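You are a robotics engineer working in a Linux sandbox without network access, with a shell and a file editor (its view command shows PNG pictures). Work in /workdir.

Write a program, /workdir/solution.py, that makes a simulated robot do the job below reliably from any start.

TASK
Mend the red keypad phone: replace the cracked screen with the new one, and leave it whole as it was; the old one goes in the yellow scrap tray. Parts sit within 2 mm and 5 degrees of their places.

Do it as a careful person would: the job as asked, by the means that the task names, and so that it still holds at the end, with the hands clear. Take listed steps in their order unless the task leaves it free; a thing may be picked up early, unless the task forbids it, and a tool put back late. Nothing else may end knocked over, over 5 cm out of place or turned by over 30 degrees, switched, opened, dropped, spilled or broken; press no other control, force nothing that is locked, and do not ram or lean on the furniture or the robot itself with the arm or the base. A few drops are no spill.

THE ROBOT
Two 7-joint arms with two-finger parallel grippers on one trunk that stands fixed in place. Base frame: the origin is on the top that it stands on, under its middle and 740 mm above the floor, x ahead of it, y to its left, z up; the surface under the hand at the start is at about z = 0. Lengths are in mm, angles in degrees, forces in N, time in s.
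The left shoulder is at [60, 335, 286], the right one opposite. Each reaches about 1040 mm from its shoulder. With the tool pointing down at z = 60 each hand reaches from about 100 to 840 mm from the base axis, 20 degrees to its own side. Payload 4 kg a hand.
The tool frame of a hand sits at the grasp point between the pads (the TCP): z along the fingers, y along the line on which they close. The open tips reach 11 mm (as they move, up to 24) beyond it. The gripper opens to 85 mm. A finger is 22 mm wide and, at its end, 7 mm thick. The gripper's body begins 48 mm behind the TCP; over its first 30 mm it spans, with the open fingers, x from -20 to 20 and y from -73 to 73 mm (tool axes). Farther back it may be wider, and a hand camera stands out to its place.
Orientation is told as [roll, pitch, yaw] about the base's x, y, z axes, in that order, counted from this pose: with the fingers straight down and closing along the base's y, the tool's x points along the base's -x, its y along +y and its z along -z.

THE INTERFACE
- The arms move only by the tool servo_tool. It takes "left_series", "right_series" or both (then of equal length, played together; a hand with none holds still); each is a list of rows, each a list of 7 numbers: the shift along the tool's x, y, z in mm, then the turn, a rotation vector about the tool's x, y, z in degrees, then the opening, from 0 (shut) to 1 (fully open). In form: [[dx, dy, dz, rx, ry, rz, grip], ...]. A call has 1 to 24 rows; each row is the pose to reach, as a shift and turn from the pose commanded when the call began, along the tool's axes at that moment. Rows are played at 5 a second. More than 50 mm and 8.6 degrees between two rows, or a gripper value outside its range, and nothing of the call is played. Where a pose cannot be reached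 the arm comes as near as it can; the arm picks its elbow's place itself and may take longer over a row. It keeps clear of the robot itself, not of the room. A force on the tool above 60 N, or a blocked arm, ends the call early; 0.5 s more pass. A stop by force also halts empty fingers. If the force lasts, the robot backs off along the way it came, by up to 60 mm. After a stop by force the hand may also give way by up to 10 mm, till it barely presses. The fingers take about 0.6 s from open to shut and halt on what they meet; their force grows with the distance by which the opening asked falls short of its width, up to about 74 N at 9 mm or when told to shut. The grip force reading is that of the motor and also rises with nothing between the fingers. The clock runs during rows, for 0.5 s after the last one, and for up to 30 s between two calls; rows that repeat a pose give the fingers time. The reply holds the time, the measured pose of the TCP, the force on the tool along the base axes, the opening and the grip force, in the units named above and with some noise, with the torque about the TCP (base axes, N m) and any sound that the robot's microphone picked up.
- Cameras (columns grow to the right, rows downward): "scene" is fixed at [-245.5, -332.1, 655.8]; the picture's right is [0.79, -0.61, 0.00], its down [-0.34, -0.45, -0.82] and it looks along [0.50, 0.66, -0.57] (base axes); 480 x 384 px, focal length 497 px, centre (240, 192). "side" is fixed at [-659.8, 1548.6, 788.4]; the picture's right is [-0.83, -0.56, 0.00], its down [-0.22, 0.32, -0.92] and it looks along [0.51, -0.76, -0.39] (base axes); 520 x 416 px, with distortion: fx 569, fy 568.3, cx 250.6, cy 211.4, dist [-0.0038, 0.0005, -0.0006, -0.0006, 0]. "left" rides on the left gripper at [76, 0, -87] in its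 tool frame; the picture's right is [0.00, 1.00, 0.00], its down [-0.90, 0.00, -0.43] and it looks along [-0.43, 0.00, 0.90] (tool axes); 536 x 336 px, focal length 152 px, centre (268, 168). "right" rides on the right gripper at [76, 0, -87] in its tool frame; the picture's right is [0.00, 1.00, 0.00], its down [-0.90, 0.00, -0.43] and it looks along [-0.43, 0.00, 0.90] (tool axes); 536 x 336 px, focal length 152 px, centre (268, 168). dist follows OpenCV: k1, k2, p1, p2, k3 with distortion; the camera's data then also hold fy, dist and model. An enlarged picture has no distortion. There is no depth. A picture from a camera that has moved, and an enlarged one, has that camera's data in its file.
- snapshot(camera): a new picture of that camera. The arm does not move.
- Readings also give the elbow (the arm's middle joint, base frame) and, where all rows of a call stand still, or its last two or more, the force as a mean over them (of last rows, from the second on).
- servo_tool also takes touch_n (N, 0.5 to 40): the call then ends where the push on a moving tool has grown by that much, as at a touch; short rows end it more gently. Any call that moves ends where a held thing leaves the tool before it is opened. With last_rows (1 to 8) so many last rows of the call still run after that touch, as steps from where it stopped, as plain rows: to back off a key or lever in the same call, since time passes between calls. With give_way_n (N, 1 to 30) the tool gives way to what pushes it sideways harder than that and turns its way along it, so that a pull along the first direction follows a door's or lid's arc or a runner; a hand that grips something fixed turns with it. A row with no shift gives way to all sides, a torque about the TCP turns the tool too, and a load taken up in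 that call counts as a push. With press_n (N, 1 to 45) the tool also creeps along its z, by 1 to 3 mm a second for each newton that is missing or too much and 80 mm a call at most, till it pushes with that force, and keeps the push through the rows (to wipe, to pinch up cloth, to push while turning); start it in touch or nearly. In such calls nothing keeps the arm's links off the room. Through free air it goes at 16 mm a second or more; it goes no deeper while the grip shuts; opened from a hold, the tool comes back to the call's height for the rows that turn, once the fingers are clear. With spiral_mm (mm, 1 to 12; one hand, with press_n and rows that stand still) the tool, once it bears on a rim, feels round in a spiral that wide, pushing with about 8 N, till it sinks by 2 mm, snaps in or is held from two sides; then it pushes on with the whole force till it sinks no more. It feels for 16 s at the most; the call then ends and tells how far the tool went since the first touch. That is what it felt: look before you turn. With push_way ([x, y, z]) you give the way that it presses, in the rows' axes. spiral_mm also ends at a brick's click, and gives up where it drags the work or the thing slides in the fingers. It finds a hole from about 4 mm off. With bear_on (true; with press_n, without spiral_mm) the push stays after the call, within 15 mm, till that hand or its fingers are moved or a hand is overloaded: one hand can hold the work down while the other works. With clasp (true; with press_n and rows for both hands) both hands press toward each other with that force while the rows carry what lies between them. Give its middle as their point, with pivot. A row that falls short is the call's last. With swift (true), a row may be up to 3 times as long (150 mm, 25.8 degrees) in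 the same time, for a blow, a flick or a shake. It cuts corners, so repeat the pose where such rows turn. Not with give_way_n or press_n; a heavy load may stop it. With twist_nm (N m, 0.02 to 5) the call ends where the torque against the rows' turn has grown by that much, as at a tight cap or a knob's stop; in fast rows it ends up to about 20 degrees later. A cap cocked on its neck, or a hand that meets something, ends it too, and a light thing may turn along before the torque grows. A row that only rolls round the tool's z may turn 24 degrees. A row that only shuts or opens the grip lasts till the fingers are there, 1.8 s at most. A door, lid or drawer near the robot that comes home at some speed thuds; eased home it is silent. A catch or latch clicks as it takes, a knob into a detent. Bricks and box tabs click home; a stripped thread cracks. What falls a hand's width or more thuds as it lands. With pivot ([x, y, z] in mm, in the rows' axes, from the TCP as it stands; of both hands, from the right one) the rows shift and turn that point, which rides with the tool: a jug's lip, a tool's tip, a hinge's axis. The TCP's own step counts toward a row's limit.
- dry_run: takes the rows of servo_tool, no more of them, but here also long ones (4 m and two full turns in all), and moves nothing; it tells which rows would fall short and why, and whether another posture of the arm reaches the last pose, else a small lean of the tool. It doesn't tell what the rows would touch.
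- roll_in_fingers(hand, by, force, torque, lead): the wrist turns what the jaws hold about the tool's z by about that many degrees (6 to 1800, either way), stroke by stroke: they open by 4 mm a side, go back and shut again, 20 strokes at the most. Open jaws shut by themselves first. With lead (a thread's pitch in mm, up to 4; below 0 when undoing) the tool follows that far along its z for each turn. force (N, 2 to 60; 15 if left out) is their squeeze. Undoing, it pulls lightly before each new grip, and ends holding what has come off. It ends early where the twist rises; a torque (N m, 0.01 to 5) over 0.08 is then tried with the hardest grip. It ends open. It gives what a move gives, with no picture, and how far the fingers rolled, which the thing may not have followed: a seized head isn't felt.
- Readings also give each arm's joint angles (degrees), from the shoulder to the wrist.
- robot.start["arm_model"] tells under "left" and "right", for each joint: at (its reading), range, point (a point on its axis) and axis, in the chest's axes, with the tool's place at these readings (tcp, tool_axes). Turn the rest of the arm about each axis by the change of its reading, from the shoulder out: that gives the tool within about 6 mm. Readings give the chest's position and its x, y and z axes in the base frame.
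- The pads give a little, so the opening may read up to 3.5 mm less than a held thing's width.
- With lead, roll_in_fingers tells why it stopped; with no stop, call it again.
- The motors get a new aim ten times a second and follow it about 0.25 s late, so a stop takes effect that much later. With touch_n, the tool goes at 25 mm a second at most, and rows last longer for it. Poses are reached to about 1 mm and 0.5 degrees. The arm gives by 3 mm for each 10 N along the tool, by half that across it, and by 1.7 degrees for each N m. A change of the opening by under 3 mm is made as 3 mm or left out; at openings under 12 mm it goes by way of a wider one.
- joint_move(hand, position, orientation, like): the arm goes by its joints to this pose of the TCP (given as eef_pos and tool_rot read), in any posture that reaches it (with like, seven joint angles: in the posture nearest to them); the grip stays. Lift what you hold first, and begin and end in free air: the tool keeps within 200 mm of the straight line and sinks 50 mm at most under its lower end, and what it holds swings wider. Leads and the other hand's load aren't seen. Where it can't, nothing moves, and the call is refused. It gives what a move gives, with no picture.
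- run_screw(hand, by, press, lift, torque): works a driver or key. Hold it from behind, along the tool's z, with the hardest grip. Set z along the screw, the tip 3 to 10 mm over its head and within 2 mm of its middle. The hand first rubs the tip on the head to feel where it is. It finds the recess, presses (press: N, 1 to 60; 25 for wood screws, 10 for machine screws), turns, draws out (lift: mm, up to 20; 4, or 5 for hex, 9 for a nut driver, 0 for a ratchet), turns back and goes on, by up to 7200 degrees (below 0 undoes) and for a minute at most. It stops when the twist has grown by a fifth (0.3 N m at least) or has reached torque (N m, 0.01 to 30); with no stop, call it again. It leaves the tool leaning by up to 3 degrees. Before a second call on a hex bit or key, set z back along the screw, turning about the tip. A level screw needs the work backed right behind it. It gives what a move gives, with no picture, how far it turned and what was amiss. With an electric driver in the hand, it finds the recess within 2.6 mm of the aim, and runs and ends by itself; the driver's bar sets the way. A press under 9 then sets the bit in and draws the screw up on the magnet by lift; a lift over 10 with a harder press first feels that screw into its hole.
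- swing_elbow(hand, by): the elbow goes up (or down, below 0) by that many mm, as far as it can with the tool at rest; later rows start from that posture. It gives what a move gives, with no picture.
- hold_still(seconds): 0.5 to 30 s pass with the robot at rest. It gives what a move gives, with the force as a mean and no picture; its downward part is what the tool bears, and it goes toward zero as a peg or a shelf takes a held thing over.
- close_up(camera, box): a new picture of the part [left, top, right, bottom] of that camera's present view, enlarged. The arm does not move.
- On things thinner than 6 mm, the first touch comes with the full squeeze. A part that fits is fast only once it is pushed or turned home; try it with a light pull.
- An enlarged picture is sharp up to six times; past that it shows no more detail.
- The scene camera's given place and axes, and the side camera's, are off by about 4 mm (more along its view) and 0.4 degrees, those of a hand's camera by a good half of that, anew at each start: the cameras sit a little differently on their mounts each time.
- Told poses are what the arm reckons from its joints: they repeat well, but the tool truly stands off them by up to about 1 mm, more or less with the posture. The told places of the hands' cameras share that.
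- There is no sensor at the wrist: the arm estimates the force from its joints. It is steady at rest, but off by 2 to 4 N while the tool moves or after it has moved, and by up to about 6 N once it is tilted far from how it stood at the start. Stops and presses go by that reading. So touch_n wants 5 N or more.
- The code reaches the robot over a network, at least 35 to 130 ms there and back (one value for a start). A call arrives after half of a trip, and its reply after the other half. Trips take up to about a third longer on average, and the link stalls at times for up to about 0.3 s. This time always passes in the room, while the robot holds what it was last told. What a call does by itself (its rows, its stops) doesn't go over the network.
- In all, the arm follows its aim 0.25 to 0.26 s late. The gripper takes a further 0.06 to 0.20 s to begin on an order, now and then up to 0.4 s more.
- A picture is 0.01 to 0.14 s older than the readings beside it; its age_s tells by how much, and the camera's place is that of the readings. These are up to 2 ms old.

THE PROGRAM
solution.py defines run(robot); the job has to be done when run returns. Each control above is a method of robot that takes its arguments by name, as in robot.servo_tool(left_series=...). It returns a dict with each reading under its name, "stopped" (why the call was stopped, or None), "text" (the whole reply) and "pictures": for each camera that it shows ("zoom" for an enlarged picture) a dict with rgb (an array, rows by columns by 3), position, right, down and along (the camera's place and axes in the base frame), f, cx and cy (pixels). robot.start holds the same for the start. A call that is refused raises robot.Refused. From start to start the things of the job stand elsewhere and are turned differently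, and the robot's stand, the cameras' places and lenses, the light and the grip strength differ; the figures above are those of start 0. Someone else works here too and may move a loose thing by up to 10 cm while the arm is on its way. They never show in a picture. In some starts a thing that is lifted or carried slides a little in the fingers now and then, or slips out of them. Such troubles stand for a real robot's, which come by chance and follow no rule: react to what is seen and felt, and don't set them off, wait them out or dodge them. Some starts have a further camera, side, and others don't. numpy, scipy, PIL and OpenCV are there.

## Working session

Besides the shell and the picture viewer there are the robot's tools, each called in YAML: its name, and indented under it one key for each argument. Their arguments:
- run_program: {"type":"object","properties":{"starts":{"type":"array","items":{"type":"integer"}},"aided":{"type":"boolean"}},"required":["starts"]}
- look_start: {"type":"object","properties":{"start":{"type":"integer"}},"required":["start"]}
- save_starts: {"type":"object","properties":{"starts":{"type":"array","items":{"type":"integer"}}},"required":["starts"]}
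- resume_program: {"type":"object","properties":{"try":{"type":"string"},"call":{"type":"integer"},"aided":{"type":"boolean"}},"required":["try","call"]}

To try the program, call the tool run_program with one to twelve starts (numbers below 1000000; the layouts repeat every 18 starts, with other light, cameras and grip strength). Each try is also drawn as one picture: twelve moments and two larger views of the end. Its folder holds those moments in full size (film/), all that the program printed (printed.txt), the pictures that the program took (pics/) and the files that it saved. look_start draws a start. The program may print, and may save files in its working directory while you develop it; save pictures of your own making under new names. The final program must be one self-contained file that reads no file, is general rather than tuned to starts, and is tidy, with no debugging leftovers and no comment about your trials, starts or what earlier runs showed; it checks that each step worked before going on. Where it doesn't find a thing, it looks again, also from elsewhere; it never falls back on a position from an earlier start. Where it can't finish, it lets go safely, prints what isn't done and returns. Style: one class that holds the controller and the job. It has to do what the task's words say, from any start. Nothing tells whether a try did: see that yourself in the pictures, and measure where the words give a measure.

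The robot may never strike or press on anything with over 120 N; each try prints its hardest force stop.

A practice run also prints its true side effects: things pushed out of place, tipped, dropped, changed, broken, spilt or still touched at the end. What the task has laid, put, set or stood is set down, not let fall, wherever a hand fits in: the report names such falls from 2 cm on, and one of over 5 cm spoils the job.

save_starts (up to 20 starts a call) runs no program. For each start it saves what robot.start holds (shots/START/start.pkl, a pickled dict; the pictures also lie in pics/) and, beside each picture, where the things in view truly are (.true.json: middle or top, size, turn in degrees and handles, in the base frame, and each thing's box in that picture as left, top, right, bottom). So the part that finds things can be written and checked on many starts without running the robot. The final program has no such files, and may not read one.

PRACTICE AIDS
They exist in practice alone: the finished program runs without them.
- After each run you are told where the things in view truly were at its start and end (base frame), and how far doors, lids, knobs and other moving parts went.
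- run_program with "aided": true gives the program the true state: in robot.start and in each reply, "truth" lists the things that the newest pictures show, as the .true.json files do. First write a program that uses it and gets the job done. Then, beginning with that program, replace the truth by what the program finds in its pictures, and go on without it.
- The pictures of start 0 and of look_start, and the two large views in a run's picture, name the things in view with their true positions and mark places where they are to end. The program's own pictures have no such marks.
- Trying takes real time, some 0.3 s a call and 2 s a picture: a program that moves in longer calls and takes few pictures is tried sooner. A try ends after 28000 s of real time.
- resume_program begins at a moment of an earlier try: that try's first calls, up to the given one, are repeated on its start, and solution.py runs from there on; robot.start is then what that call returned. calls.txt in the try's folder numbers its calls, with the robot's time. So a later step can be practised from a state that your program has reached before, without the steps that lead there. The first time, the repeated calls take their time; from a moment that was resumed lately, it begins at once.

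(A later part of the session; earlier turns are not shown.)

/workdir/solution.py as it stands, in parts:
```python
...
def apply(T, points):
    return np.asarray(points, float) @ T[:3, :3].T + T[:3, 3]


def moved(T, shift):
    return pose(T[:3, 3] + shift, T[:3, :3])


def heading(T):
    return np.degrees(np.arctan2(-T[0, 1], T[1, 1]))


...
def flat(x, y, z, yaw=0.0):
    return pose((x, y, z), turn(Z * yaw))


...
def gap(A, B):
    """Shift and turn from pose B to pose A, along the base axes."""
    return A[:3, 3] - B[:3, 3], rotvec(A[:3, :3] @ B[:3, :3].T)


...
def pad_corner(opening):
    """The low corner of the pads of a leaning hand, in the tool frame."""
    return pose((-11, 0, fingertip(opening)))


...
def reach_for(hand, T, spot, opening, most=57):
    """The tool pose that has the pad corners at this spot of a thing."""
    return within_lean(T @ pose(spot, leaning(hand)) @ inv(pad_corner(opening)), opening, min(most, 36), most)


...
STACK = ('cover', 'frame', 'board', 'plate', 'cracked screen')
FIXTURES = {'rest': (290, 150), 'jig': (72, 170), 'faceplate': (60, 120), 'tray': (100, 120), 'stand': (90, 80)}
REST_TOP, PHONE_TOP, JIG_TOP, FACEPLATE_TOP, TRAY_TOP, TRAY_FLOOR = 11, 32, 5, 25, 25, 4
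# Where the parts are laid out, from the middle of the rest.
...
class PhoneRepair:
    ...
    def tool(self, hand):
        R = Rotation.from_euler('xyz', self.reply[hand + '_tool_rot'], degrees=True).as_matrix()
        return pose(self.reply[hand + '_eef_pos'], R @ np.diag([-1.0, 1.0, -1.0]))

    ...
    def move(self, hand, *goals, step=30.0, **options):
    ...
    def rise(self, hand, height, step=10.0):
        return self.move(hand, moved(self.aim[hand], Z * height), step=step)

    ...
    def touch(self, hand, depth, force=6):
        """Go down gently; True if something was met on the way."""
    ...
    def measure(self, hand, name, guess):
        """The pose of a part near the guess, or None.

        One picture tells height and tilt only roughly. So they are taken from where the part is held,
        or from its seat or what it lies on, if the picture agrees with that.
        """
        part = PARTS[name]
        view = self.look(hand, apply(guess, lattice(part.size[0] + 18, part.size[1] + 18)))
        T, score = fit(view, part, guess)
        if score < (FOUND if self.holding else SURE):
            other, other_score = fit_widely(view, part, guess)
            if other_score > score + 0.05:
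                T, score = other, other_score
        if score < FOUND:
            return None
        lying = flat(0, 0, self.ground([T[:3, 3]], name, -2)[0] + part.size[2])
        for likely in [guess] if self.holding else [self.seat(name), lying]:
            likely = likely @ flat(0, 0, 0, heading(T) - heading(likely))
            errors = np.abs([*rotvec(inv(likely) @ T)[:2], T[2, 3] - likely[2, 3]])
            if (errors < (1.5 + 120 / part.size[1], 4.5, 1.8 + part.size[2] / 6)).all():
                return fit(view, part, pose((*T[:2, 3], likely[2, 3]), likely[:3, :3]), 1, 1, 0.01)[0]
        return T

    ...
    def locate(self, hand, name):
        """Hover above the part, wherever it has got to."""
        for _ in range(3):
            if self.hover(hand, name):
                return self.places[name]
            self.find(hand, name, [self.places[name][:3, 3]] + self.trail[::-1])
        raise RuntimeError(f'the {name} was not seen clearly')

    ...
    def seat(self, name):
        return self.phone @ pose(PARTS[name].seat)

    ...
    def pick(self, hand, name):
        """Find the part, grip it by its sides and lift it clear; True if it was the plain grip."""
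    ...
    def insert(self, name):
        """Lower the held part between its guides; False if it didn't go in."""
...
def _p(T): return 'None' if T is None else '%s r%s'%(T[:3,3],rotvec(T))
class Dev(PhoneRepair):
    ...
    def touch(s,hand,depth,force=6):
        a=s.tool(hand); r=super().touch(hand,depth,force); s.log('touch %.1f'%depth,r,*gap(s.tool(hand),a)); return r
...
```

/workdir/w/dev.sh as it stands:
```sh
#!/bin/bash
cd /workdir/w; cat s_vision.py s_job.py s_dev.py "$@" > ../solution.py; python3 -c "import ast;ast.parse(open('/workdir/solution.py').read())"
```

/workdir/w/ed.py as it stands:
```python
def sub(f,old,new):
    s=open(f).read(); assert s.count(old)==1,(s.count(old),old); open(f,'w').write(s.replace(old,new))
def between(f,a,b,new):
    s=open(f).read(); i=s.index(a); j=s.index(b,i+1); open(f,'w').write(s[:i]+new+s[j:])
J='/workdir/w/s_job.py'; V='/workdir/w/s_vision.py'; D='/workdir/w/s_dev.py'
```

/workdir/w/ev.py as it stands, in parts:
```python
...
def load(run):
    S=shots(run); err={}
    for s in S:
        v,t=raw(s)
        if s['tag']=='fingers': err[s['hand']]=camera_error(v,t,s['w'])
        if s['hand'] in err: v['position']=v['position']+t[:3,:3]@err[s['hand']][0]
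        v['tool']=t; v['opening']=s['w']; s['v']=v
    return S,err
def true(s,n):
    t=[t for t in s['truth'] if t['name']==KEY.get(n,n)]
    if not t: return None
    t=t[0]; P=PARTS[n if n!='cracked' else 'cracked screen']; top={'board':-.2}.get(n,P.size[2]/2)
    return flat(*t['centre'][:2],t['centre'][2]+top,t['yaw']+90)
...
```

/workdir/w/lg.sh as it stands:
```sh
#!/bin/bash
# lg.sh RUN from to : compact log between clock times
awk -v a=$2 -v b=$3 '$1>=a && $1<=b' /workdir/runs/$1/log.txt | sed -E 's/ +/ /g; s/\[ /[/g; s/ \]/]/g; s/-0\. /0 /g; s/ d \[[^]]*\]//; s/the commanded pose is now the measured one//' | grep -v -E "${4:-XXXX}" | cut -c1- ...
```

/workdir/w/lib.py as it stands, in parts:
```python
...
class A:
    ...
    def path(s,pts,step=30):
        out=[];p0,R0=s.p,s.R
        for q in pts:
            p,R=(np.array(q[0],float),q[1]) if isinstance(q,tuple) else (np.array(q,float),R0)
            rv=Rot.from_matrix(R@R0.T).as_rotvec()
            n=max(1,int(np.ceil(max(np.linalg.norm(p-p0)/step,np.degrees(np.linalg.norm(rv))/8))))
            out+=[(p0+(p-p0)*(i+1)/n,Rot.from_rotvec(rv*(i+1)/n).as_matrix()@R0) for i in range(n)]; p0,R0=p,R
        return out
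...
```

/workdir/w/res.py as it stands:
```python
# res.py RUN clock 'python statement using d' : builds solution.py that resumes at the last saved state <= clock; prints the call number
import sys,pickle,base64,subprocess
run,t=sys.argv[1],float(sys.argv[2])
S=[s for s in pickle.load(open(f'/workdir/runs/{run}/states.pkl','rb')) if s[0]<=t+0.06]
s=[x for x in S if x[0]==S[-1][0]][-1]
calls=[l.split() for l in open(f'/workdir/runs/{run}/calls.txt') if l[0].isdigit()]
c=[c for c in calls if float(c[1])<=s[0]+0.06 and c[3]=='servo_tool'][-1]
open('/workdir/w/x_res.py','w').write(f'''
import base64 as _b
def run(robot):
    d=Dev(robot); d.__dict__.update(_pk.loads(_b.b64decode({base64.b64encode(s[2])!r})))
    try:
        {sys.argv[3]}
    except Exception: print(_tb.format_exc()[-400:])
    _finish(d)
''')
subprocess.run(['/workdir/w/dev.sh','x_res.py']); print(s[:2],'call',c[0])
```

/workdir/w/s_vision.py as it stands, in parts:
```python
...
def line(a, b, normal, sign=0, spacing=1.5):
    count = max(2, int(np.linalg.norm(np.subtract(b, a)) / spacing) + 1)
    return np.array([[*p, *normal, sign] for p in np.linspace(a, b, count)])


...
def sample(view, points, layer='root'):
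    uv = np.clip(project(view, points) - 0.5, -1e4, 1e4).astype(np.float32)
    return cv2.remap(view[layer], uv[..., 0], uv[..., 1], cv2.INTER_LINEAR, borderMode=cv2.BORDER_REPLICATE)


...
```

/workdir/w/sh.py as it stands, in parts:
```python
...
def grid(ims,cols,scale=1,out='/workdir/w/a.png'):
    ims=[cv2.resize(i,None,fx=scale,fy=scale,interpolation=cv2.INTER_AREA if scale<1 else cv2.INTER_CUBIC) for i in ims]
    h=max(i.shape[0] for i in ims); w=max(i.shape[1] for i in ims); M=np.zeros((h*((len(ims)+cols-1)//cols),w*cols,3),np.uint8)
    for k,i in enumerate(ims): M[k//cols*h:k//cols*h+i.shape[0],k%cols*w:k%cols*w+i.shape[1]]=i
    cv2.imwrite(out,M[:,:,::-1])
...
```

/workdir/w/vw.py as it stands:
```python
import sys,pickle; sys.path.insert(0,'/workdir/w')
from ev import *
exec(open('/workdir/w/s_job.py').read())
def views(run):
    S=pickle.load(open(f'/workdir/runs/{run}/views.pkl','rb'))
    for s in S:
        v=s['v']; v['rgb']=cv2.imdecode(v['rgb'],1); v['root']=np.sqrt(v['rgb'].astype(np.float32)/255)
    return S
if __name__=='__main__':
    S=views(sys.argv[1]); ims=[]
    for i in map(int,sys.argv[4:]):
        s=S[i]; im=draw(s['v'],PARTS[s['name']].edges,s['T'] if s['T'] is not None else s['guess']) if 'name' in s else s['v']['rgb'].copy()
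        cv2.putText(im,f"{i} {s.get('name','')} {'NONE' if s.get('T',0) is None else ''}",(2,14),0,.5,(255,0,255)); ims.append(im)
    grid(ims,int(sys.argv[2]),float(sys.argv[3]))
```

View /workdir/w/a.png

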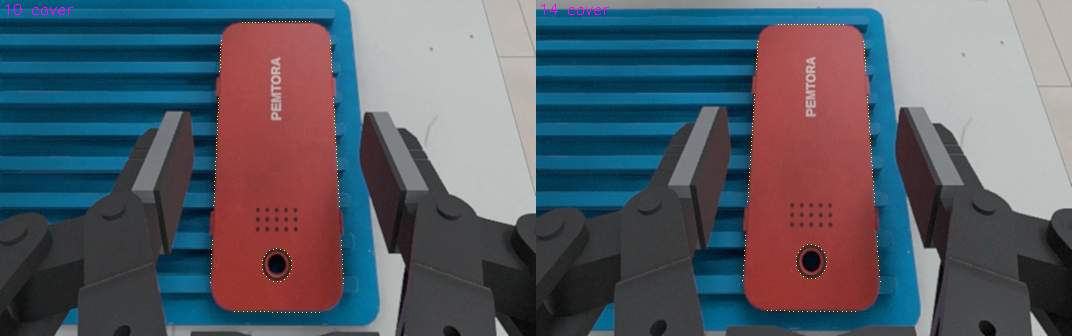

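```bash
cd /workdir; cat > w/t2.py <<'E'
import sys; sys.argv=['x']
exec(open('/workdir/w/vw.py').read().split("if __name__")[0])
S=views('034_start16')
ims=[]
for i in (0,1,10,14):
    v=S[i]['v']
    x,y=np.meshgrid(np.arange(0,310,0.5),np.arange(625,455,-0.5))
    P=np.dstack([x,y,0*x+11])
    im=(sample(v,P)**2*255).astype(np.uint8)
    for yy in range(460,625,10): cv2.line(im,(0,int((625-yy)*2)),(10 if yy%50 else 25,int((625-yy)*2)),(255,255,0)); 
    ims.append(im)
grid(ims,2,1.0)
print([t for t in S[10]['truth'] if 'rest' in t['name']])
E
python3 w/t2.py; grep -h -i "rest" shots/*/pics/000_scene.true.json | head -3; python3 - <<'E'
import json,glob
for f in sorted(glob.glob('/workdir/shots/*/pics/*scene.true.json')):
    d=json.load(open(f)); d=d if isinstance(d,list) else d.get('things',d)
    print(f.split('/')[3],[(t.get('centre'),t.get('yaw'),t.get('size')) for t in d if 'rest' in t['name']])
E
```

```text
[{'name': 'ribbed rest', 'centre': [155.0, 540.0, 6.0], 'size': [150.0, 290.0, 11.0], 'yaw': -90.0, 'tilt': 0, 'foot_top_z': [0.0, 11.0]}, {'name': 'screen rest', 'centre': [227.0, 143.0, 6.0], 'size': [90.0, 80.0, 11.0], 'yaw': -96.0, 'tilt': 0, 'foot_top_z': [0.0, 11.0]}]
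{"time_s": 0.0, "things": [{"name": "new screen", "centre": [214.0, 168.0, 13.0], "size": [42.0, 34.0, 3.0], "yaw": -98.0, "tilt": 0, "foot_top_z": [11.0, 14.0], "box": [257, 260, 284, 280]}, {"name": "inner frame", "centre": [175.0, 340.0, 24.0], "size": [112.0, 48.0, 14.0], "yaw": -90.0, "tilt": 0, "foot_top_z": [17.0, 31.0], "box": [191, 214, 225, 248]}, {"name": "red battery cover", "centre": [175.0, 340.0, 24.0], "size": [112.0, 51.0, 15.0], "yaw": -90.0, "tilt": 0, "foot_top_z": [17.0, 32.0], "box": [190, 208, 225, 244]}, {"name": "yellow scrap tray", "top": [80.0, 155.0, 4.0], "size": [110.0, 90.0], "yaw": -90.0}, {"name": "keypad phone leaflet", "centre": [441.0, 221.0, 133.0], "size": [420.0, 193.0, 265.0], "yaw": -83.0, "tilt": 0, "foot_top_z": [0.0, 265.0], "box": [235, 68, 472, 289]}, {"name": "screen rest", "centre": [209.0, 169.0, 6.0], "size": [90.0, 80.0, 11.0], "yaw": -98.0, "tilt": 0, "foot_top_z": [0.0, 11.0], "box": [239, 255, 298, 298]}, {"name": "ribbed rest", "centre": [155.0, 540.0, 6.0], "size": [150.0, 290.0, 11.0], "yaw": -90.0, "tilt": 0, "foot_top_z": [0.0, 11.0], "box": [74, 162, 215, 235]}, {"name": "yellow scrap tray", "centre": [80.0, 155.0, 13.0], "size": [120.0, 100.0, 25.0], "yaw": -90.0, "tilt": 0, "foot_top_z": [0.0, 25.0], "box": [173, 271, 259, 346]}]}
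{"time_s": 0.0, "things": [{"name": "new screen", "centre": [310.0, 284.0, 13.0], "size": [42.0, 34.0, 3.0], "yaw": -96.0, "tilt": 0, "foot_top_z": [11.0, 14.0], "box": [272, 227, 294, 247]}, {"name": "red faceplate", "centre": [175.0, 340.0, 19.0], "size": [112.0, 48.0, 9.0], "yaw": -90.0, "tilt": 0, "foot_top_z": [14.0, 23.0]}, {"name": "inner frame", "centre": [175.0, 340.0, 24.0], "size": [112.0, 48.0, 14.0], "yaw": -90.0, "tilt": 0, "foot_top_z": [17.0, 31.0], "box": [194, 217, 233, 260]}, {"name": "red battery cover", "centre": [175.0, 340.0, 24.0], "size": [112.0, 51.0, 15.0], "yaw": -90.0, "tilt": 0, "foot_top_z": [17.0, 32.0], "box": [193, 210, 233, 258]}, {"name": "yellow scrap tray", "top": [80.0, 155.0, 4.0], "size": [110.0, 90.0], "yaw": -90.0}, {"name": "keypad phone leaflet", "centre": [486.0, 246.0, 133.0], "size": [420.0, 193.0, 265.0], "yaw": -83.0, "tilt": 0, "foot_top_z": [0.0, 265.0], "box": [273, 66, 480, 325]}, {"name": "screen rest", "centre": [305.0, 284.0, 6.0], "size": [90.0, 80.0, 11.0], "yaw": -96.0, "tilt": 0, "foot_top_z": [0.0, 11.0], "box": [256, 220, 305, 262]}, {"name": "ribbed rest", "centre": [155.0, 540.0, 6.0], "size": [150.0, 290.0, 11.0], "yaw": -90.0, "tilt": 0, "foot_top_z": [0.0, 11.0], "box": [106, 143, 242, 222]}, {"name": "yellow scrap tray", "centre": [80.0, 155.0, 13.0], "size": [120.0, 100.0, 25.0], "yaw": -90.0, "tilt": 0, "foot_top_z": [0.0, 25.0], "box": [165, 292, 238, 373]}]}
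{"time_s": 0.0, "things": [{"name": "new screen", "centre": [281.0, 300.0, 13.0], "size": [42.0, 34.0, 3.0], "yaw": -78.0, "tilt": 0, "foot_top_z": [11.0, 14.0], "box": [277, 226, 297, 238]}, {"name": "red faceplate", "centre": [175.0, 340.0, 19.0], "size": [112.0, 48.0, 9.0], "yaw": -90.0, "tilt": 0, "foot_top_z": [14.0, 23.0]}, {"name": "inner frame", "centre": [175.0, 340.0, 24.0], "size": [112.0, 48.0, 14.0], "yaw": -90.0, "tilt": 0, "foot_top_z": [17.0, 31.0], "box": [228, 219, 261, 245]}, {"name": "red battery cover", "centre": [175.0, 340.0, 24.0], "size": [112.0, 51.0, 15.0], "yaw": -90.0, "tilt": 0, "foot_top_z": [17.0, 32.0], "box": [228, 215, 261, 242]}, {"name": "yellow scrap tray", "top": [80.0, 155.0, 4.0], "size": [110.0, 90.0], "yaw": -90.0}, {"name": "keypad phone leaflet", "centre": [456.0, 223.0, 133.0], "size": [420.0, 193.0, 265.0], "yaw": -85.0, "tilt": 0, "foot_top_z": [0.0, 265.0], "box": [285, 111, 450, 292]}, {"name": "screen rest", "centre": [276.0, 299.0, 6.0], "size": [90.0, 80.0, 11.0], "yaw": -78.0, "tilt": 0, "foot_top_z": [0.0, 11.0], "box": [264, 224, 307, 249]}, {"name": "ribbed rest", "centre": [155.0, 540.0, 6.0], "size": [150.0, 290.0, 11.0], "yaw": -90.0, "tilt": 0, "foot_top_z": [0.0, 11.0], "box": [153, 182, 264, 227]}, {"name": "yellow scrap tray", "centre": [80.0, 155.0, 13.0], "size": [120.0, 100.0, 25.0], "yaw": -90.0, "tilt": 0, "foot_top_z": [0.0, 25.0], "box": [210, 261, 271, 297]}]}
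0 [([209.0, 169.0, 6.0], -98.0, [90.0, 80.0, 11.0]), ([155.0, 540.0, 6.0], -90.0, [150.0, 290.0, 11.0])]
1 [([305.0, 284.0, 6.0], -96.0, [90.0, 80.0, 11.0]), ([155.0, 540.0, 6.0], -90.0, [150.0, 290.0, 11.0])]
10 [([276.0, 299.0, 6.0], -78.0, [90.0, 80.0, 11.0]), ([155.0, 540.0, 6.0], -90.0, [150.0, 290.0, 11.0])]
11 [([204.0, 153.0, 6.0], -71.0, [90.0, 80.0, 11.0]), ([155.0, 540.0, 6.0], -90.0, [150.0, 290.0, 11.0])]
12 [([207.0, 150.0, 6.0], -101.0, [90.0, 80.0, 11.0]), ([155.0, 540.0, 6.0], -90.0, [150.0, 290.0, 11.0])]
13 [([293.0, 234.0, 6.0], -61.0, [90.0, 80.0, 11.0]), ([155.0, 540.0, 6.0], -90.0, [150.0, 290.0, 11.0])]
14 [([251.0, 140.0, 6.0], -83.0, [90.0, 80.0, 11.0]), ([155.0, 540.0, 6.0], -90.0, [150.0, 290.0, 11.0])]
15 [([210.0, 205.0, 6.0], -92.0, [90.0, 80.0, 11.0]), ([155.0, 540.0, 6.0], -90.0, [150.0, 290.0, 11.0])]
16 [([227.0, 143.0, 6.0], -96.0, [90.0, 80.0, 11.0]), ([155.0, 540.0, 6.0], -90.0, [150.0, 290.0, 11.0])]
17 [([261.0, 262.0, 6.0], -91.0, [90.0, 80.0, 11.0]), ([155.0, 540.0, 6.0], -90.0, [150.0, 290.0, 11.0])]
2 [([208.0, 168.0, 6.0], -90.0, [90.0, 80.0, 11.0]), ([155.0, 540.0, 6.0], -90.0, [150.0, 290.0, 11.0])]
3 [([263.0, 197.0, 6.0], -69.0, [90.0, 80.0, 11.0]), ([155.0, 540.0, 6.0], -90.0, [150.0, 290.0, 11.0])]
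4 [([208.0, 135.0, 6.0], -84.0, [90.0, 80.0, 11.0]), ([155.0, 540.0, 6.0], -90.0, [150.0, 290.0, 11.0])]
5 [([262.0, 204.0, 6.0], -111.0, [90.0, 80.0, 11.0]), ([155.0, 540.0, 6.0], -90.0, [150.0, 290.0, 11.0])]
6 [([249.0, 163.0, 6.0], -61.0, [90.0, 80.0, 11.0]), ([155.0, 540.0, 6.0], -90.0, [150.0, 290.0, 11.0])]
7 [([277.0, 144.0, 6.0], -70.0, [90.0, 80.0, 11.0]), ([155.0, 540.0, 6.0], -90.0, [150.0, 290.0, 11.0])]
8 [([219.0, 165.0, 6.0], -76.0, [90.0, 80.0, 11.0]), ([155.0, 540.0, 6.0], -90.0, [150.0, 290.0, 11.0])]
9 [([233.0, 176.0, 6.0], -84.0, [90.0, 80.0, 11.0]), ([155.0, 540.0, 6.0], -90.0, [150.0, 290.0, 11.0])]
```

View /workdir/w/a.png

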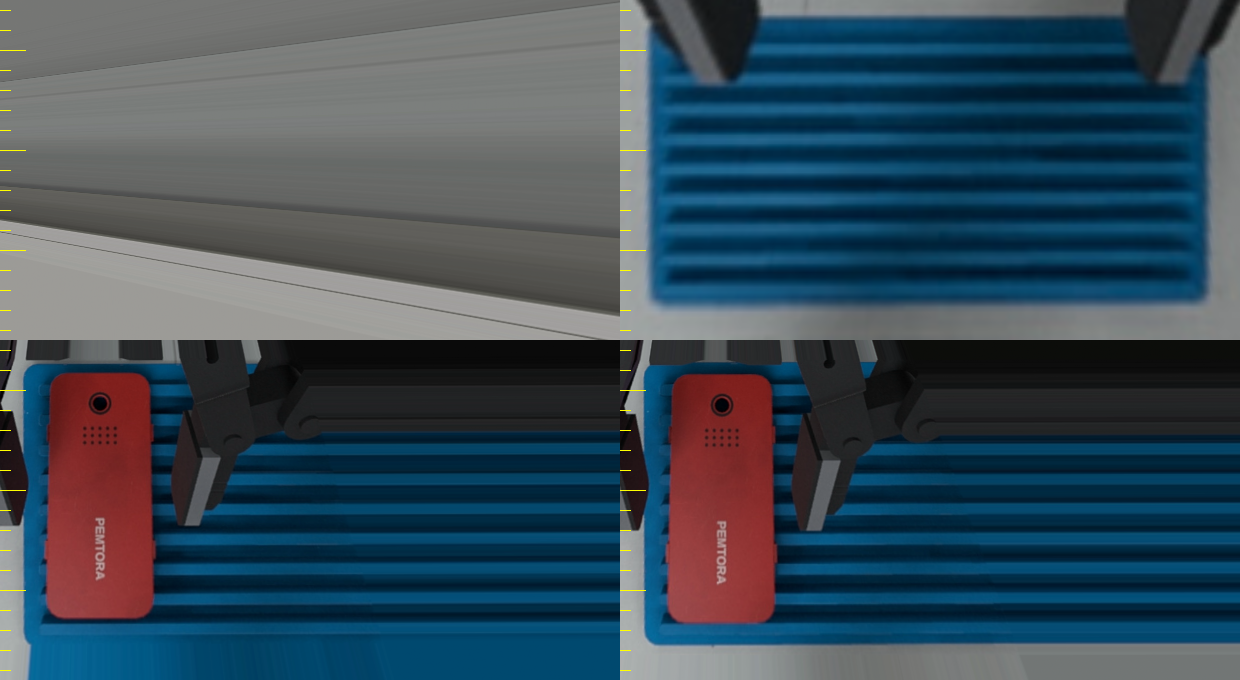

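```bash
cd /workdir; grep -n -A3 "^SLOTS\|^LANES" w/s_job_028.bak; cat runs/034_start15/printed.txt runs/034_start12/printed.txt | cut -c1-900; w/lg.sh 034_start15 150 330 'settle|< reach|> reach' | head -70
```

```text
41:SLOTS = {'cover': (-103, 0), 'frame': (-38, -5), 'board': (22, 7.5), 'plate': (73, 37.5),
42-         'cracked screen': (117, 0), 'new screen': (73, -37.5)}
43-# Points, from the phone, by which the hands pass the jig and the robot's own column.
44:LANES = {'left': [(0, 110, 0)], 'right': [(80, -110, 0), (80, 110, 0)]}
45-NUDGES = ((0, 0), (0, 0), (0, 0.45), (0, -0.45), (0.4, 0), (-0.4, 0), (0, 0.9), (0, -0.9))
46-TRIES = 6
47-
Stopped: the plate could not be laid on the rest. Not done: take the phone apart, bring the new screen, fit the new screen, scrap the cracked screen, fit the plate, fit the board, fit the frame, fit the cover.
447.1 |cov@33 171,446,15: F c- |fra@84 160,467,15: F c- |pla@158 227,425,7: F c- g(0.34, 57) drag F r- g(0.18, 57) g(0.34, 57) drag F g(-0.18, 57) r- g(0.34, 57) r- drag F g(0, 38) g(-0.18, 57) g(0.34, 57) r- g(0.18, 57) g(0.34, 57) r- g(0.18, 57) g(0.34, 57) r- g(0.18, 57) g(0.34, 57) r- g(0.18, 57) g(0.34, 57) g(0.18, 57) g(0.34, 57) g(0.18, 57)
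Stopped: the plate could not be picked up. Not done: take the phone apart, bring the new screen, fit the new screen, scrap the cracked screen, fit the plate, fit the board, fit the frame, fit the cover.
310.8 |cov@33 184,398,10: F c- |boa@113 196,448,-2: F c- |pla@154 218,417,-11: F c- g(0.34, 57) drag g(0.18, 57) g(-0.18, 57) !the held thing left th g(0.34, 57) drag F r- g(0.18, 57) drag F g(0.18, 57) g(0.34, 57) g(0, 38) drag F g(-0.18, 57) r-
 154.5 measure #25 plate [174.21 365.59 29.64] r[0 0 0.32] free 0.98 dz 0.9 true [175.0, 366.0, 29.0] 0.0 0 w 34.0
 154.5 < pick True
 154.5 > carry [260.46 588.12 12.73] r[0. 0. 0.]
 157.7 ** |pla@158 227,425,7:
 162.4 > find left plate ..
 164.3 < found #26 [228.9 427.6 6.87] r[1.81 11.96 1.35] true [230.0, 427.0, 4.0] 1.0 12
 164.3 < carry False
 164.3 > pick left plate
 167.4 measure #27 plate [229.34 427.41 4.93] r[-1.38 13.77 0.9] free 0.90 dz -0.0 true [230.0, 427.0, 4.0] 1.0 12 w 44.4
 167.4 > choose_grip left plate ..
 167.4 < choose_grip (0, 57)
 170.5 touch 7.8 True [-0.1 0.4 -2.7] [0. 0. 0.]
 173.8 measure #28 plate [229.04 427.3 7.86] r[3.94 14.8 0.06] free 0.81 dz 0.0 true [228.0, 427.0, 5.0] 1.0 13 w 44.4
 173.8 > choose_grip left plate ..
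 173.8 < choose_grip (0.34, 57)
 178.4 touch 8.3 True [0.2 0.3 -6.2] [0. 0 -0.1]
 181.5 measure #29 plate [227.45 426.88 4.93] r[-2.03 14.06 1.79] free 0.87 dz -0.0 true [228.0, 427.0, 5.0] 2.0 13 w 44.4
 181.5 > drag left plate
 185.8 touch 16.0 True [0.5 -0.5 -8.6] [0. 0. 0.]
 190.3 measure #30 plate None free 0.18 dz -1.3 d None true [228.0, 427.0, 5.0] 2.0 13 w 44.4
 190.3 > find left plate ..
 192.2 < found #31 [228.06 427.53 6.79] r[1.33 12.92 1.94] true [228.0, 427.0, 5.0] 2.0 13
 195.3 measure #32 plate [227.65 427.01 4.73] r[-0.65 14.17 1.66] free 0.88 dz -0.0 true [228.0, 427.0, 5.0] 2.0 13 w 44.0
 195.3 > choose_grip left plate ..
 195.3 < choose_grip (0, 57)
 198.4 touch 8.9 True [0.4 0. -2.2] [0.04 -0.13 0.05]
 200.1 measure #33 plate [228.78 427.29 8.43] r[4.03 14.05 0.88] free 0.81 dz 0.1 true [228.0, 427.0, 5.0] 2.0 13 w 44.0
 200.1 > choose_grip left plate ..
 200.1 < choose_grip (0.18, 57)
 204.4 touch 7.8 False [0.1 0. -7.2] [0. 0. 0.]
 207.5 measure #34 plate [224.65 426.65 6.59] r[1.86 15.64 9.79] free 0.86 dz -1.2 true [225.0, 427.0, 5.0] 10.0 14 w 44.0
 208.8 measure #35 plate [224.81 426.99 6.8] r[1.49 15.74 9.74] free 0.80 dz -0.2 true [225.0, 427.0, 5.0] 10.0 14 w 44.0
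 208.8 > choose_grip left plate ..
 208.8 < choose_grip (0.34, 57)
 213.2 touch 8.2 True [0.2 0.2 -4.7] [0.03 -0.06 -0.03]
 216.5 measure #36 plate [223.44 426.4 5.13] r[-2.07 15.35 11.05] free 0.90 dz -0.0 true [224.0, 426.0, 5.0] 11.0 15 w 44.0
 216.5 > drag left plate
 220.5 touch 16.0 True [0. -0.1 -8.7] [0.09 0.05 -0.1]
 224.5 measure #37 plate None free 0.12 dz -2.7 d None true [224.0, 426.0, 5.0] 11.0 14 w 44.0
 224.5 > find left plate ..
 226.6 < found #38 [224.3 427.16 7.47] r[0.1 14.94 11.23] true [224.0, 426.0, 5.0] 11.0 14
 229.9 measure #39 plate [224.1 426.27 5.37] r[-2.57 16.09 11.09] free 0.87 dz 0.0 true [224.0, 426.0, 5.0] 11.0 14 w 44.4
 229.9 > choose_grip left plate ..
 229.9 < choose_grip (-0.18, 57)
 234.1 touch 9.7 True [0.6 0.3 -2.2] [0.07 -0.11 0.05]
 235.7 measure #40 plate [224.97 427.13 7.82] r[1.85 15.95 10.67] free 0.86 dz 0.2 true [224.0, 426.0, 5.0] 11.0 14 w 44.4
 235.7 > choose_grip left plate ..
 235.7 < choose_grip (0.34, 57)
 240.4 touch 8.4 True [0.8 0.2 -5.6] [0.03 -0.06 0.07]
 243.5 measure #41 plate [223.26 425.83 5.29] r[-2.75 15.9 12.33] free 0.88 dz -0.0 true [224.0, 426.0, 5.0] 12.0 15 w 44.4
 243.5 > choose_grip left plate ..
 243.5 < choose_grip (0, 57)
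 246.6 touch 10.6 True [0.1 0.3 -2.3] [-0.03 -0.33 0.1]
 248.3 measure #42 plate [224.3 426.63 8.27] r[1.82 15.8 11.84] free 0.80 dz 0.0 true [224.0, 426.0, 5.0] 12.0 15 w 44.4
 248.3 > drag left plate
 252.7 touch 16.0 True [-0.2 1. -13.4] [0 0 0.1]
 257.2 measure #43 plate None free 0.02 dz 0.2 d None true [224.0, 426.0, 5.0] 12.0 15 w 44.4
 257.2 > find left plate ..
 259.4 < found #44 [223.95 426.66 7.54] r[-0.18 15.23 12.24] true [224.0, 426.0, 5.0] 12.0 15
 262.7 measure #45 plate [223.62 425.94 5.53] r[-2.49 15.03 12.49] free 0.86 dz -0.0 true [224.0, 426.0, 5.0] 12.0 15 w 44.4
 262.7 > choose_grip left plate ..
 262.7 < choose_grip (0, 57)
 267.4 touch 9.0 True [0.2 0.5 -3.1] [0.03 -0.06 0.07]
 270.7 measure #46 plate [222.63 425.28 5.86] r[-1.94 16.42 12.51] free 0.83 dz -0.0 true [223.0, 425.0, 5.0] 12.0 16 w 44.4
 270.7 > choose_grip left plate ..
 270.7 < choose_grip (0, 38)
 276.4 touch 8.2 True [0.9 0.5 -2.3] [0.03 -0.07 0.06]
 280.6 measure #47 plate [217.97 424.14 7.81] r[-6.47 14.76 15.93] free 0.92 dz -0.1 true [218.0, 424.0, 7.0] 17.0 15 w 43.6
 281.5 measure #48 plate [217.9 424.44 7.88] r[-5.59 14.12 16.] free 0.91 dz -0.0 true [218.0, 424.0, 7.0] 17.0 15 w 43.6
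 281.5 > choose_grip left plate ..
```

```bash
cd /workdir; python3 w/vw.py 034_start15 3 0.8 26 27 28 29 36 47; grep -n "measure" runs/034_start15/log.txt | sed -E 's/ +/ /g; s/ d \[[^]]*\]//' | sed -n '44,80p' | cut -c1-150
```

```text
227: 301.4 measure #52 plate [260.09 587.55 4.46] r[ 4.44 3.28 -0.36] free 0.90 dz 0.0 true [261.0, 587.0, 3.0] 0.0 4 w 43.2
234: 307.1 measure #53 plate [260.17 587.61 4.35] r[ 4.53 3.01 -0.31] free 0.93 dz -0.0 true [261.0, 587.0, 3.0] 0.0 4 w 43.2
241: 315.8 measure #54 plate [260.23 587.41 11.82] r[ 4.63 3. -0.1 ] free 0.92 dz 1.0 true [260.0, 587.0, 11.0] 0.0 4 w 34.0
248: 323.1 measure #55 plate [260.09 588.53 4.44] r[4.87 2.26 0.24] free 0.87 dz 0.0 true [261.0, 588.0, 3.0] 0.0 4 w 42.8
249: 324.3 measure #56 plate [260.15 588.55 4.38] r[ 4.55 3.21 -0.01] free 0.89 dz 0.0 true [261.0, 588.0, 3.0] 0.0 4 w 42.8
251: 325.1 measure #57 plate [260.1 588.58 4.04] r[4.5 2.62 0.03] free 0.91 dz 0.0 true [261.0, 588.0, 3.0] 0.0 4 w 42.8
258: 330.8 measure #58 plate [260.19 588.49 4.08] r[ 4.72 3.54 -0.02] free 0.87 dz -0.0 true [261.0, 588.0, 3.0] 0.0 4 w 42.8
265: 338.7 measure #59 plate [260.97 589.12 12.72] r[4.58 3.13 0.71] free 0.92 dz -0.7 true [261.0, 588.0, 10.0] 1.0 4 w 34.0
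272: 346.0 measure #60 plate [259.74 588.48 4.07] r[4.71 2.12 0.59] free 0.87 dz 0.0 true [260.0, 588.0, 3.0] 0.0 4 w 43.6
273: 347.2 measure #61 plate [259.9 588.24 4.51] r[4.82 2.27 0.54] free 0.87 dz 0.1 true [260.0, 588.0, 3.0] 0.0 4 w 43.6
275: 348.4 measure #62 plate [259.93 588.26 4.44] r[4.7 2.61 0.57] free 0.89 dz -0.0 true [260.0, 588.0, 3.0] 0.0 4 w 43.6
282: 355.3 measure #63 plate [259.91 588.42 4.42] r[4.68 2.77 0.5 ] free 0.91 dz 0.1 true [260.0, 588.0, 3.0] 0.0 4 w 43.6
289: 364.2 measure #64 plate [260.13 587.4 11.92] r[4.71 2.71 1.72] free 0.89 dz -0.0 true [261.0, 587.0, 10.0] 2.0 4 w 34.0
296: 371.3 measure #65 plate [259.85 588.27 3.96] r[4.59 2.16 0.34] free 0.88 dz -0.0 true [260.0, 588.0, 3.0] 0.0 4 w 43.6
297: 372.2 measure #66 plate [259.96 587.96 3.96] r[4.55 2.55 0.22] free 0.92 dz 0.1 true [260.0, 588.0, 3.0] 0.0 4 w 43.6
299: 373.0 measure #67 plate [259.98 588.18 4.43] r[4.11 2.52 0.28] free 0.86 dz -0.0 true [260.0, 588.0, 3.0] 0.0 4 w 43.6
306: 379.1 measure #68 plate [259.92 587.99 4.5 ] r[4.61 1.92 0.26] free 0.90 dz 0.0 true [260.0, 588.0, 3.0] 0.0 4 w 43.6
313: 385.9 measure #69 plate [260.81 586.74 11.59] r[5.06 1.59 3.37] free 0.89 dz -0.6 true [261.0, 586.0, 9.0] 3.0 4 w 34.0
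320: 393.1 measure #70 plate [260.79 588.59 4.51] r[4.61 2.05 0.43] free 0.88 dz 0.0 true [261.0, 588.0, 3.0] 0.0 4 w 43.6
321: 394.0 measure #71 plate [260.74 588.19 4.33] r[4.72 2.59 0.45] free 0.92 dz 0.0 true [261.0, 588.0, 3.0] 0.0 4 w 43.6
323: 394.8 measure #72 plate [260.58 588.18 3.84] r[4.35 2.38 0.4 ] free 0.87 dz 0.0 true [261.0, 588.0, 3.0] 0.0 4 w 43.6
330: 403.8 measure #73 plate [260.61 588.33 4.04] r[4.61 2.25 0.45] free 0.89 dz -0.0 true [261.0, 588.0, 3.0] 0.0 4 w 44.4
337: 411.5 measure #74 plate [261.14 586.91 11.88] r[4.55 2.03 2.87] free 0.87 dz -1.2 true [262.0, 586.0, 9.0] 3.0 4 w 34.0
344: 418.7 measure #75 plate [260.14 588.23 4.08] r[4.73 2.18 0.63] free 0.85 dz 0.0 true [261.0, 588.0, 3.0] 0.0 4 w 43.6
345: 419.9 measure #76 plate [260.44 588.57 4.5 ] r[4.48 2.46 0.58] free 0.90 dz 0.0 true [261.0, 588.0, 3.0] 0.0 4 w 43.6
347: 420.8 measure #77 plate [260.44 588.32 3.76] r[4.58 3.28 0.41] free 0.88 dz 0.1 true [261.0, 588.0, 3.0] 0.0 4 w 43.6
354: 428.8 measure #78 plate [260.2 588.33 4.27] r[4.21 2.53 0.57] free 0.92 dz -0.0 true [261.0, 588.0, 3.0] 0.0 4 w 44.4
361: 435.6 measure #79 plate [260.91 587.17 11.43] r[4.77 2.23 3.24] free 0.84 dz -1.4 true [261.0, 587.0, 9.0] 3.0 4 w 34.0
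368: 443.1 measure #80 plate [260.65 587.82 4.29] r[4.62 2.18 0.3 ] free 0.85 dz 0.0 true [261.0, 588.0, 3.0] 0.0 4 w 42.8
369: 444.3 measure #81 plate [260.66 587.46 4.14] r[4.49 2.45 0.32] free 0.92 dz 0.0 true [261.0, 588.0, 3.0] 0.0 4 w 42.8
```

View /workdir/w/a.png

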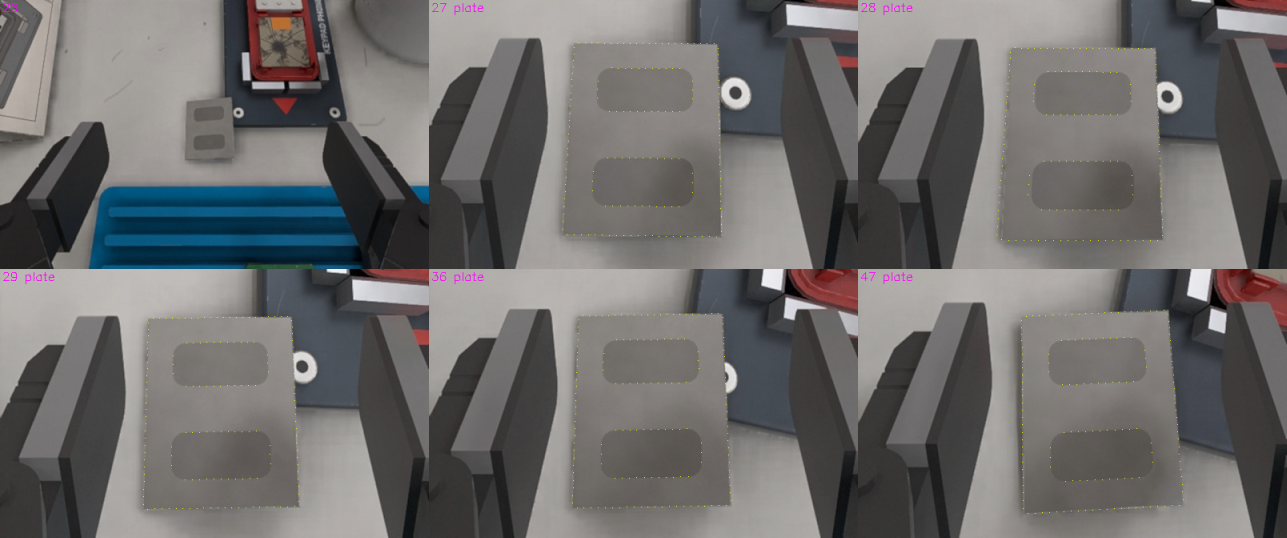

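```bash
cd /workdir; w/lg.sh 034_start15 281 302 'XXX' | head -40; python3 w/vw.py 034_start15 3 0.8 49 50 51
```

```text
 281.5 measure #48 plate [217.9 424.44 7.88] r[-5.59 14.12 16.] free 0.91 dz -0.0 true [218.0, 424.0, 7.0] 17.0 15 w 43.6
 281.5 > choose_grip left plate ..
 281.5 < choose_grip (-0.18, 57)
 281.5 > reach_down left plate .. 1.5
 283.7 settle [-0.34 0.26 0.15] [-0.02 -0.06 -0.28] 1s
 285.8 touch 10.8 True [0.6 -0.3 -6.3] [-0.05 -0.11 0.08]
 285.8 < reach_down True
 288.3 measure #49 plate [216.45 423.88 15.79] r[-5.62 14.17 14.6] free 0.92 dz -0.4 true [217.0, 424.0, 14.0] 15.0 16 w 34.0
 288.3 < pick False
 288.3 > carry [260.46 588.12 12.73] r[0. 0. 0.]
 292.5 < carry True
 292.5 > put_down 11.131665381642911
 294.3 touch 14.5 True [-0.2 0.2 -3.9] [0.1 -0.06 0.08]
 297.2 touch 10.6 True [0.9 0.1 -9.2] [0. 0 -0.1]
 299.8 measure #50 plate [259.96 587.58 4.35] r[5.09 2.13 -0.2] free 0.90 dz -0.0 true [261.0, 587.0, 3.0] 0.0 4 w 43.2
 300.6 measure #51 plate [260.2 587.46 4.6] r[4.65 3.43 -0.35] free 0.91 dz 0.0 true [261.0, 587.0, 3.0] 0.0 4 w 43.2
 300.6 > pick left plate
 301.4 measure #52 plate [260.09 587.55 4.46] r[4.44 3.28 -0.36] free 0.90 dz 0.0 true [261.0, 587.0, 3.0] 0.0 4 w 43.2
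 301.4 > choose_grip left plate ..
 301.4 < choose_grip (0.34, 57)
 301.4 > reach_down left plate .. 0
```

View /workdir/w/a.png

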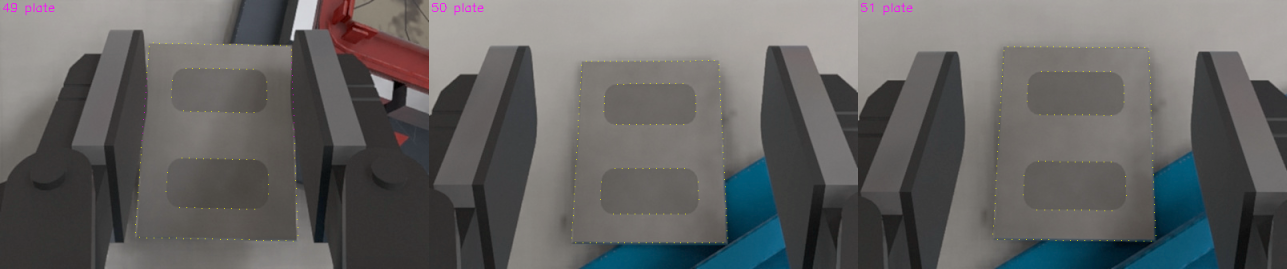

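```bash
cd /workdir; ls runs/034_start15 runs/034_start15/film; grep -E "^ *[0-9]+ +2(8[5-9]|9[0-7])" runs/034_start15/calls.txt | cut -c1-200; cat > w/t2.py <<'E'
import sys; sys.argv=['x']
exec(open('/workdir/w/vw.py').read().split("if __name__")[0])
S=views('034_start15')
ims=[]
for i,z in ((26,5),(38,5),(44,5)):
    v=S[i]['v']
    x,y=np.meshgrid(np.arange(100,280,0.5),np.arange(500,240,-0.5))
    P=np.dstack([x,y,0*x+z])
    im=(sample(v,P)**2*255).astype(np.uint8)
    for yy in range(240,500,10): cv2.line(im,(0,int((500-yy)*2)),(10 if yy%50 else 25,int((500-yy)*2)),(255,255,0)); 
    for xx in range(100,280,10): cv2.line(im,((xx-100)*2,0),((xx-100)*2,10 if xx%50 else 25),(255,255,0)); 
    ims.append(im)
grid(ims,3,1.2)
for i in range(20,53):
    print(i,S[i]['clock'],[(t['centre'],t['yaw']) for t in S[i]['truth'] if 'ribbed' in t['name'] or 'jig' in t['name']])
E
python3 w/t2.py
```

```text
runs/034_start15:
calls.txt
film
film.png
log.txt
pics
printed.txt
solution.py
states.pkl
views.pkl

runs/034_start15/film:
00_0s.png
01_28s.png
02_50s.png
03_72s.png
04_96s.png
05_124s.png
06_157s.png
07_197s.png
08_245s.png
09_305s.png
10_378s.png
11_447s.png
255 285.8 s servo_tool
256 286.9 s servo_tool
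257 288.3 s servo_tool
258 288.3 s close_up
259 292.5 s servo_tool
260 294.3 s servo_tool
261 296.4 s servo_tool
262 297.2 s servo_tool
20 115.3 [([155.0, 540.0, 6.0], -90.0)]
21 125.1 [([155.0, 540.0, 6.0], -90.0)]
22 134.7 [([155.0, 540.0, 6.0], -90.0)]
23 137.1 [([155.0, 540.0, 6.0], -90.0)]
24 138.0 [([155.0, 540.0, 6.0], -90.0)]
25 154.5 [([155.0, 540.0, 6.0], -90.0)]
26 164.3 [([155.0, 540.0, 6.0], -90.0)]
27 167.4 [([155.0, 540.0, 6.0], -90.0)]
28 173.8 [([155.0, 540.0, 6.0], -90.0)]
29 181.5 [([155.0, 540.0, 6.0], -90.0)]
30 190.3 [([155.0, 540.0, 6.0], -90.0)]
31 192.2 [([155.0, 540.0, 6.0], -90.0)]
32 195.3 [([155.0, 540.0, 6.0], -90.0)]
33 200.1 [([155.0, 540.0, 6.0], -90.0)]
34 207.5 [([155.0, 540.0, 6.0], -90.0)]
35 208.8 [([155.0, 540.0, 6.0], -90.0)]
36 216.5 [([155.0, 540.0, 6.0], -90.0)]
37 224.5 [([155.0, 540.0, 6.0], -90.0)]
38 226.6 [([155.0, 540.0, 6.0], -90.0)]
39 229.9 [([155.0, 540.0, 6.0], -90.0)]
40 235.7 [([155.0, 540.0, 6.0], -90.0)]
41 243.5 [([155.0, 540.0, 6.0], -90.0)]
42 248.3 [([155.0, 540.0, 6.0], -90.0)]
43 257.2 [([155.0, 540.0, 6.0], -90.0)]
44 259.4 [([155.0, 540.0, 6.0], -90.0)]
45 262.7 [([155.0, 540.0, 6.0], -90.0)]
46 270.7 [([155.0, 540.0, 6.0], -90.0)]
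47 280.6 [([155.0, 540.0, 6.0], -90.0)]
48 281.5 [([155.0, 540.0, 6.0], -90.0)]
49 288.3 [([155.0, 540.0, 6.0], -90.0)]
50 299.8 [([138.0, 622.0, 6.0], -61.0)]
51 300.6 [([138.0, 622.0, 6.0], -61.0)]
52 301.4 [([138.0, 622.0, 6.0], -61.0)]
```

View /workdir/w/a.png

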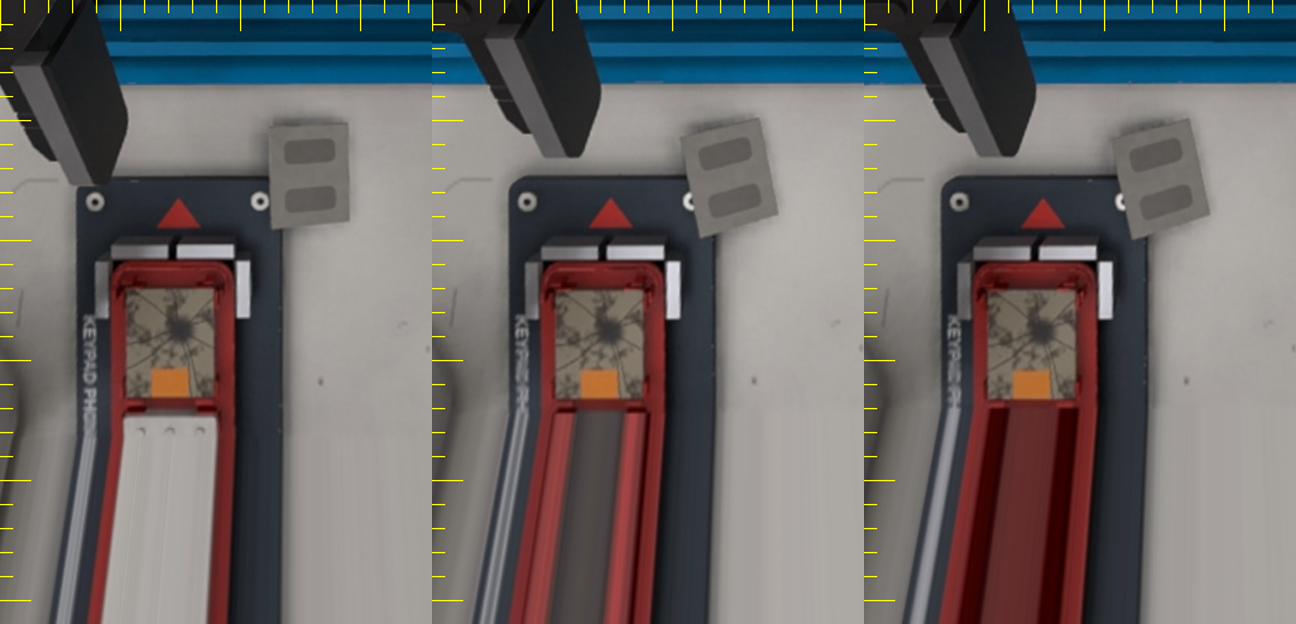

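```bash
cd /workdir; cat > w/p1.py <<'E'
import sys; sys.path.insert(0,'/workdir/w')
from ed import *
sub(J,"'jig': (72, 170), 'faceplate': (60, 120)","'jig': (86, 172), 'faceplate': (62, 124)")
sub(J,"= 11, 32, 5, 25, 25, 4","= 11, 32, 6, 25, 25, 4")
sub(J,"for likely in [guess] if self.holding else [self.seat(name), lying]:",
 "seated = np.linalg.norm(gap(T, self.seat(name))[0][:2]) < 4\n        for likely in [guess] if self.holding else [self.seat(name)] * int(seated) + [lying]:")
E
python3 w/p1.py
cat > w/x_t.py <<'E'

def trial(d):
    hand,name='left','plate'
    for force,opening,dirn in ((7,20,X),(7,0,X),(12,0,X)):
        T=d.locate(hand,name); level=flat(*T[:3,3],heading(T)); d.asked[hand]=opening
        d.move(hand,moved(reach_for(hand,level,(0,0,0),opening),Z*14),step=4)
        d.touch(hand,18); a=d.tool(hand); f0=d.reply['left_ft_force']
        d.move(hand,moved(d.aim[hand],dirn*18),step=2,loaded=True,press_n=force,push_way=(-d.aim[hand][2,:3]).tolist())
        print(force,opening,_p(T),apply(a@pad_corner(opening),(0,0,0)),gap(d.tool(hand),a)[0],f0,d.reply['left_ft_force'],d.reply['stopped'])
        d.aim[hand]=d.tool(hand); d.rise(hand,15)
    T=d.locate(hand,name); print(_p(T))
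    print(d.pick(hand,name),d.opening(hand),_p(d.places[name]))
E
python3 w/res.py 034_start15 167.4 "trial(d)"; cat w/x_t.py >> solution.py
```

```text
(167.4, ('reach_down', 'left', 'plate')) call 138
```

resume_program:
  try: "034_start15"
  call: 138
  aided: true

```text
start 15: the program ran to its end; ended at 219 s after 48 calls; force stops 0; side effects: kp plate is still touched; picture: runs/037_start15/film.png
truly, at the start (base frame, mm): new screen middle [215.0, 205.0, 13.0], turned -92.0 degrees; red faceplate middle [175.0, 340.0, 19.0], turned -90.0 degrees; inner frame middle [175.0, 340.0, 24.0], turned -90.0 degrees; red battery cover middle [175.0, 340.0, 24.0], turned -90.0 degrees; yellow scrap tray top [80.0, 155.0, 4.0], turned -90.0 degrees; keypad phone leaflet middle [463.0, 235.0, 133.0], turned -84.0 degrees; screen rest middle [210.0, 205.0, 6.0], turned -92.0 degrees; ribbed rest middle [155.0, 540.0, 6.0], turned -90.0 degrees
truly, at the end (base frame, mm): key mat middle [175.0, 315.0, 19.0], turned -90.0 degrees; new screen middle [215.0, 205.0, 13.0], turned -92.0 degrees; backing plate middle [276.0, 427.0, 8.0], turned -87.0 degrees; keypad battery middle [118.0, 531.0, 23.0], turned -90.0 degrees; red faceplate middle [175.0, 340.0, 19.0], turned -90.0 degrees; keypad board middle [189.0, 556.0, 12.0], turned -90.0 degrees; inner frame middle [117.0, 550.0, 18.0], turned -90.0 degrees; red battery cover middle [52.0, 550.0, 19.0], turned -90.0 degrees; cracked screen middle [175.0, 366.0, 18.0], turned -90.0 degrees; yellow scrap tray top [80.0, 155.0, 4.0], turned -90.0 degrees; ribbed rest middle [155.0, 540.0, 6.0], turned -90.0 degrees; screen rest middle [210.0, 205.0, 6.0], turned -92.0 degrees; keypad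 phone leaflet middle [463.0, 235.0, 133.0], turned -84.0 degrees; yellow scrap tray middle [80.0, 155.0, 13.0], turned -90.0 degrees
7 20 [230.21 427.66   7.43] r[ 3.51 13.76  0.17] [230.32 427.34   6.94] [17.5 -0.2 -5.8] [-0.3, 0.6, 1.7] [-2.0, -0.2, 6.8] None
7 0 [239.91 426.65   1.6 ] r[ 0.   -0.    3.41] [240.66 426.32   1.49] [16.9 -0.1 -0.3] [-0.4, 0.3, 2.3] [-1.3, -0.1, 5.6] None
12 0 [256.59 426.71   1.6 ] r[ 0.   -0.    3.41] [256.72 426.87   1.67] [17.3  0.  -0.5] [-0.4, -0.6, 2.4] [-4.4, 0.1, 10.4] None
[274.87 426.77   1.59] r[ 0.   -0.    3.47]
False 34.0 [275.98 426.96   9.18] r[ 0.   -0.    3.87]
218.9 F F F
```

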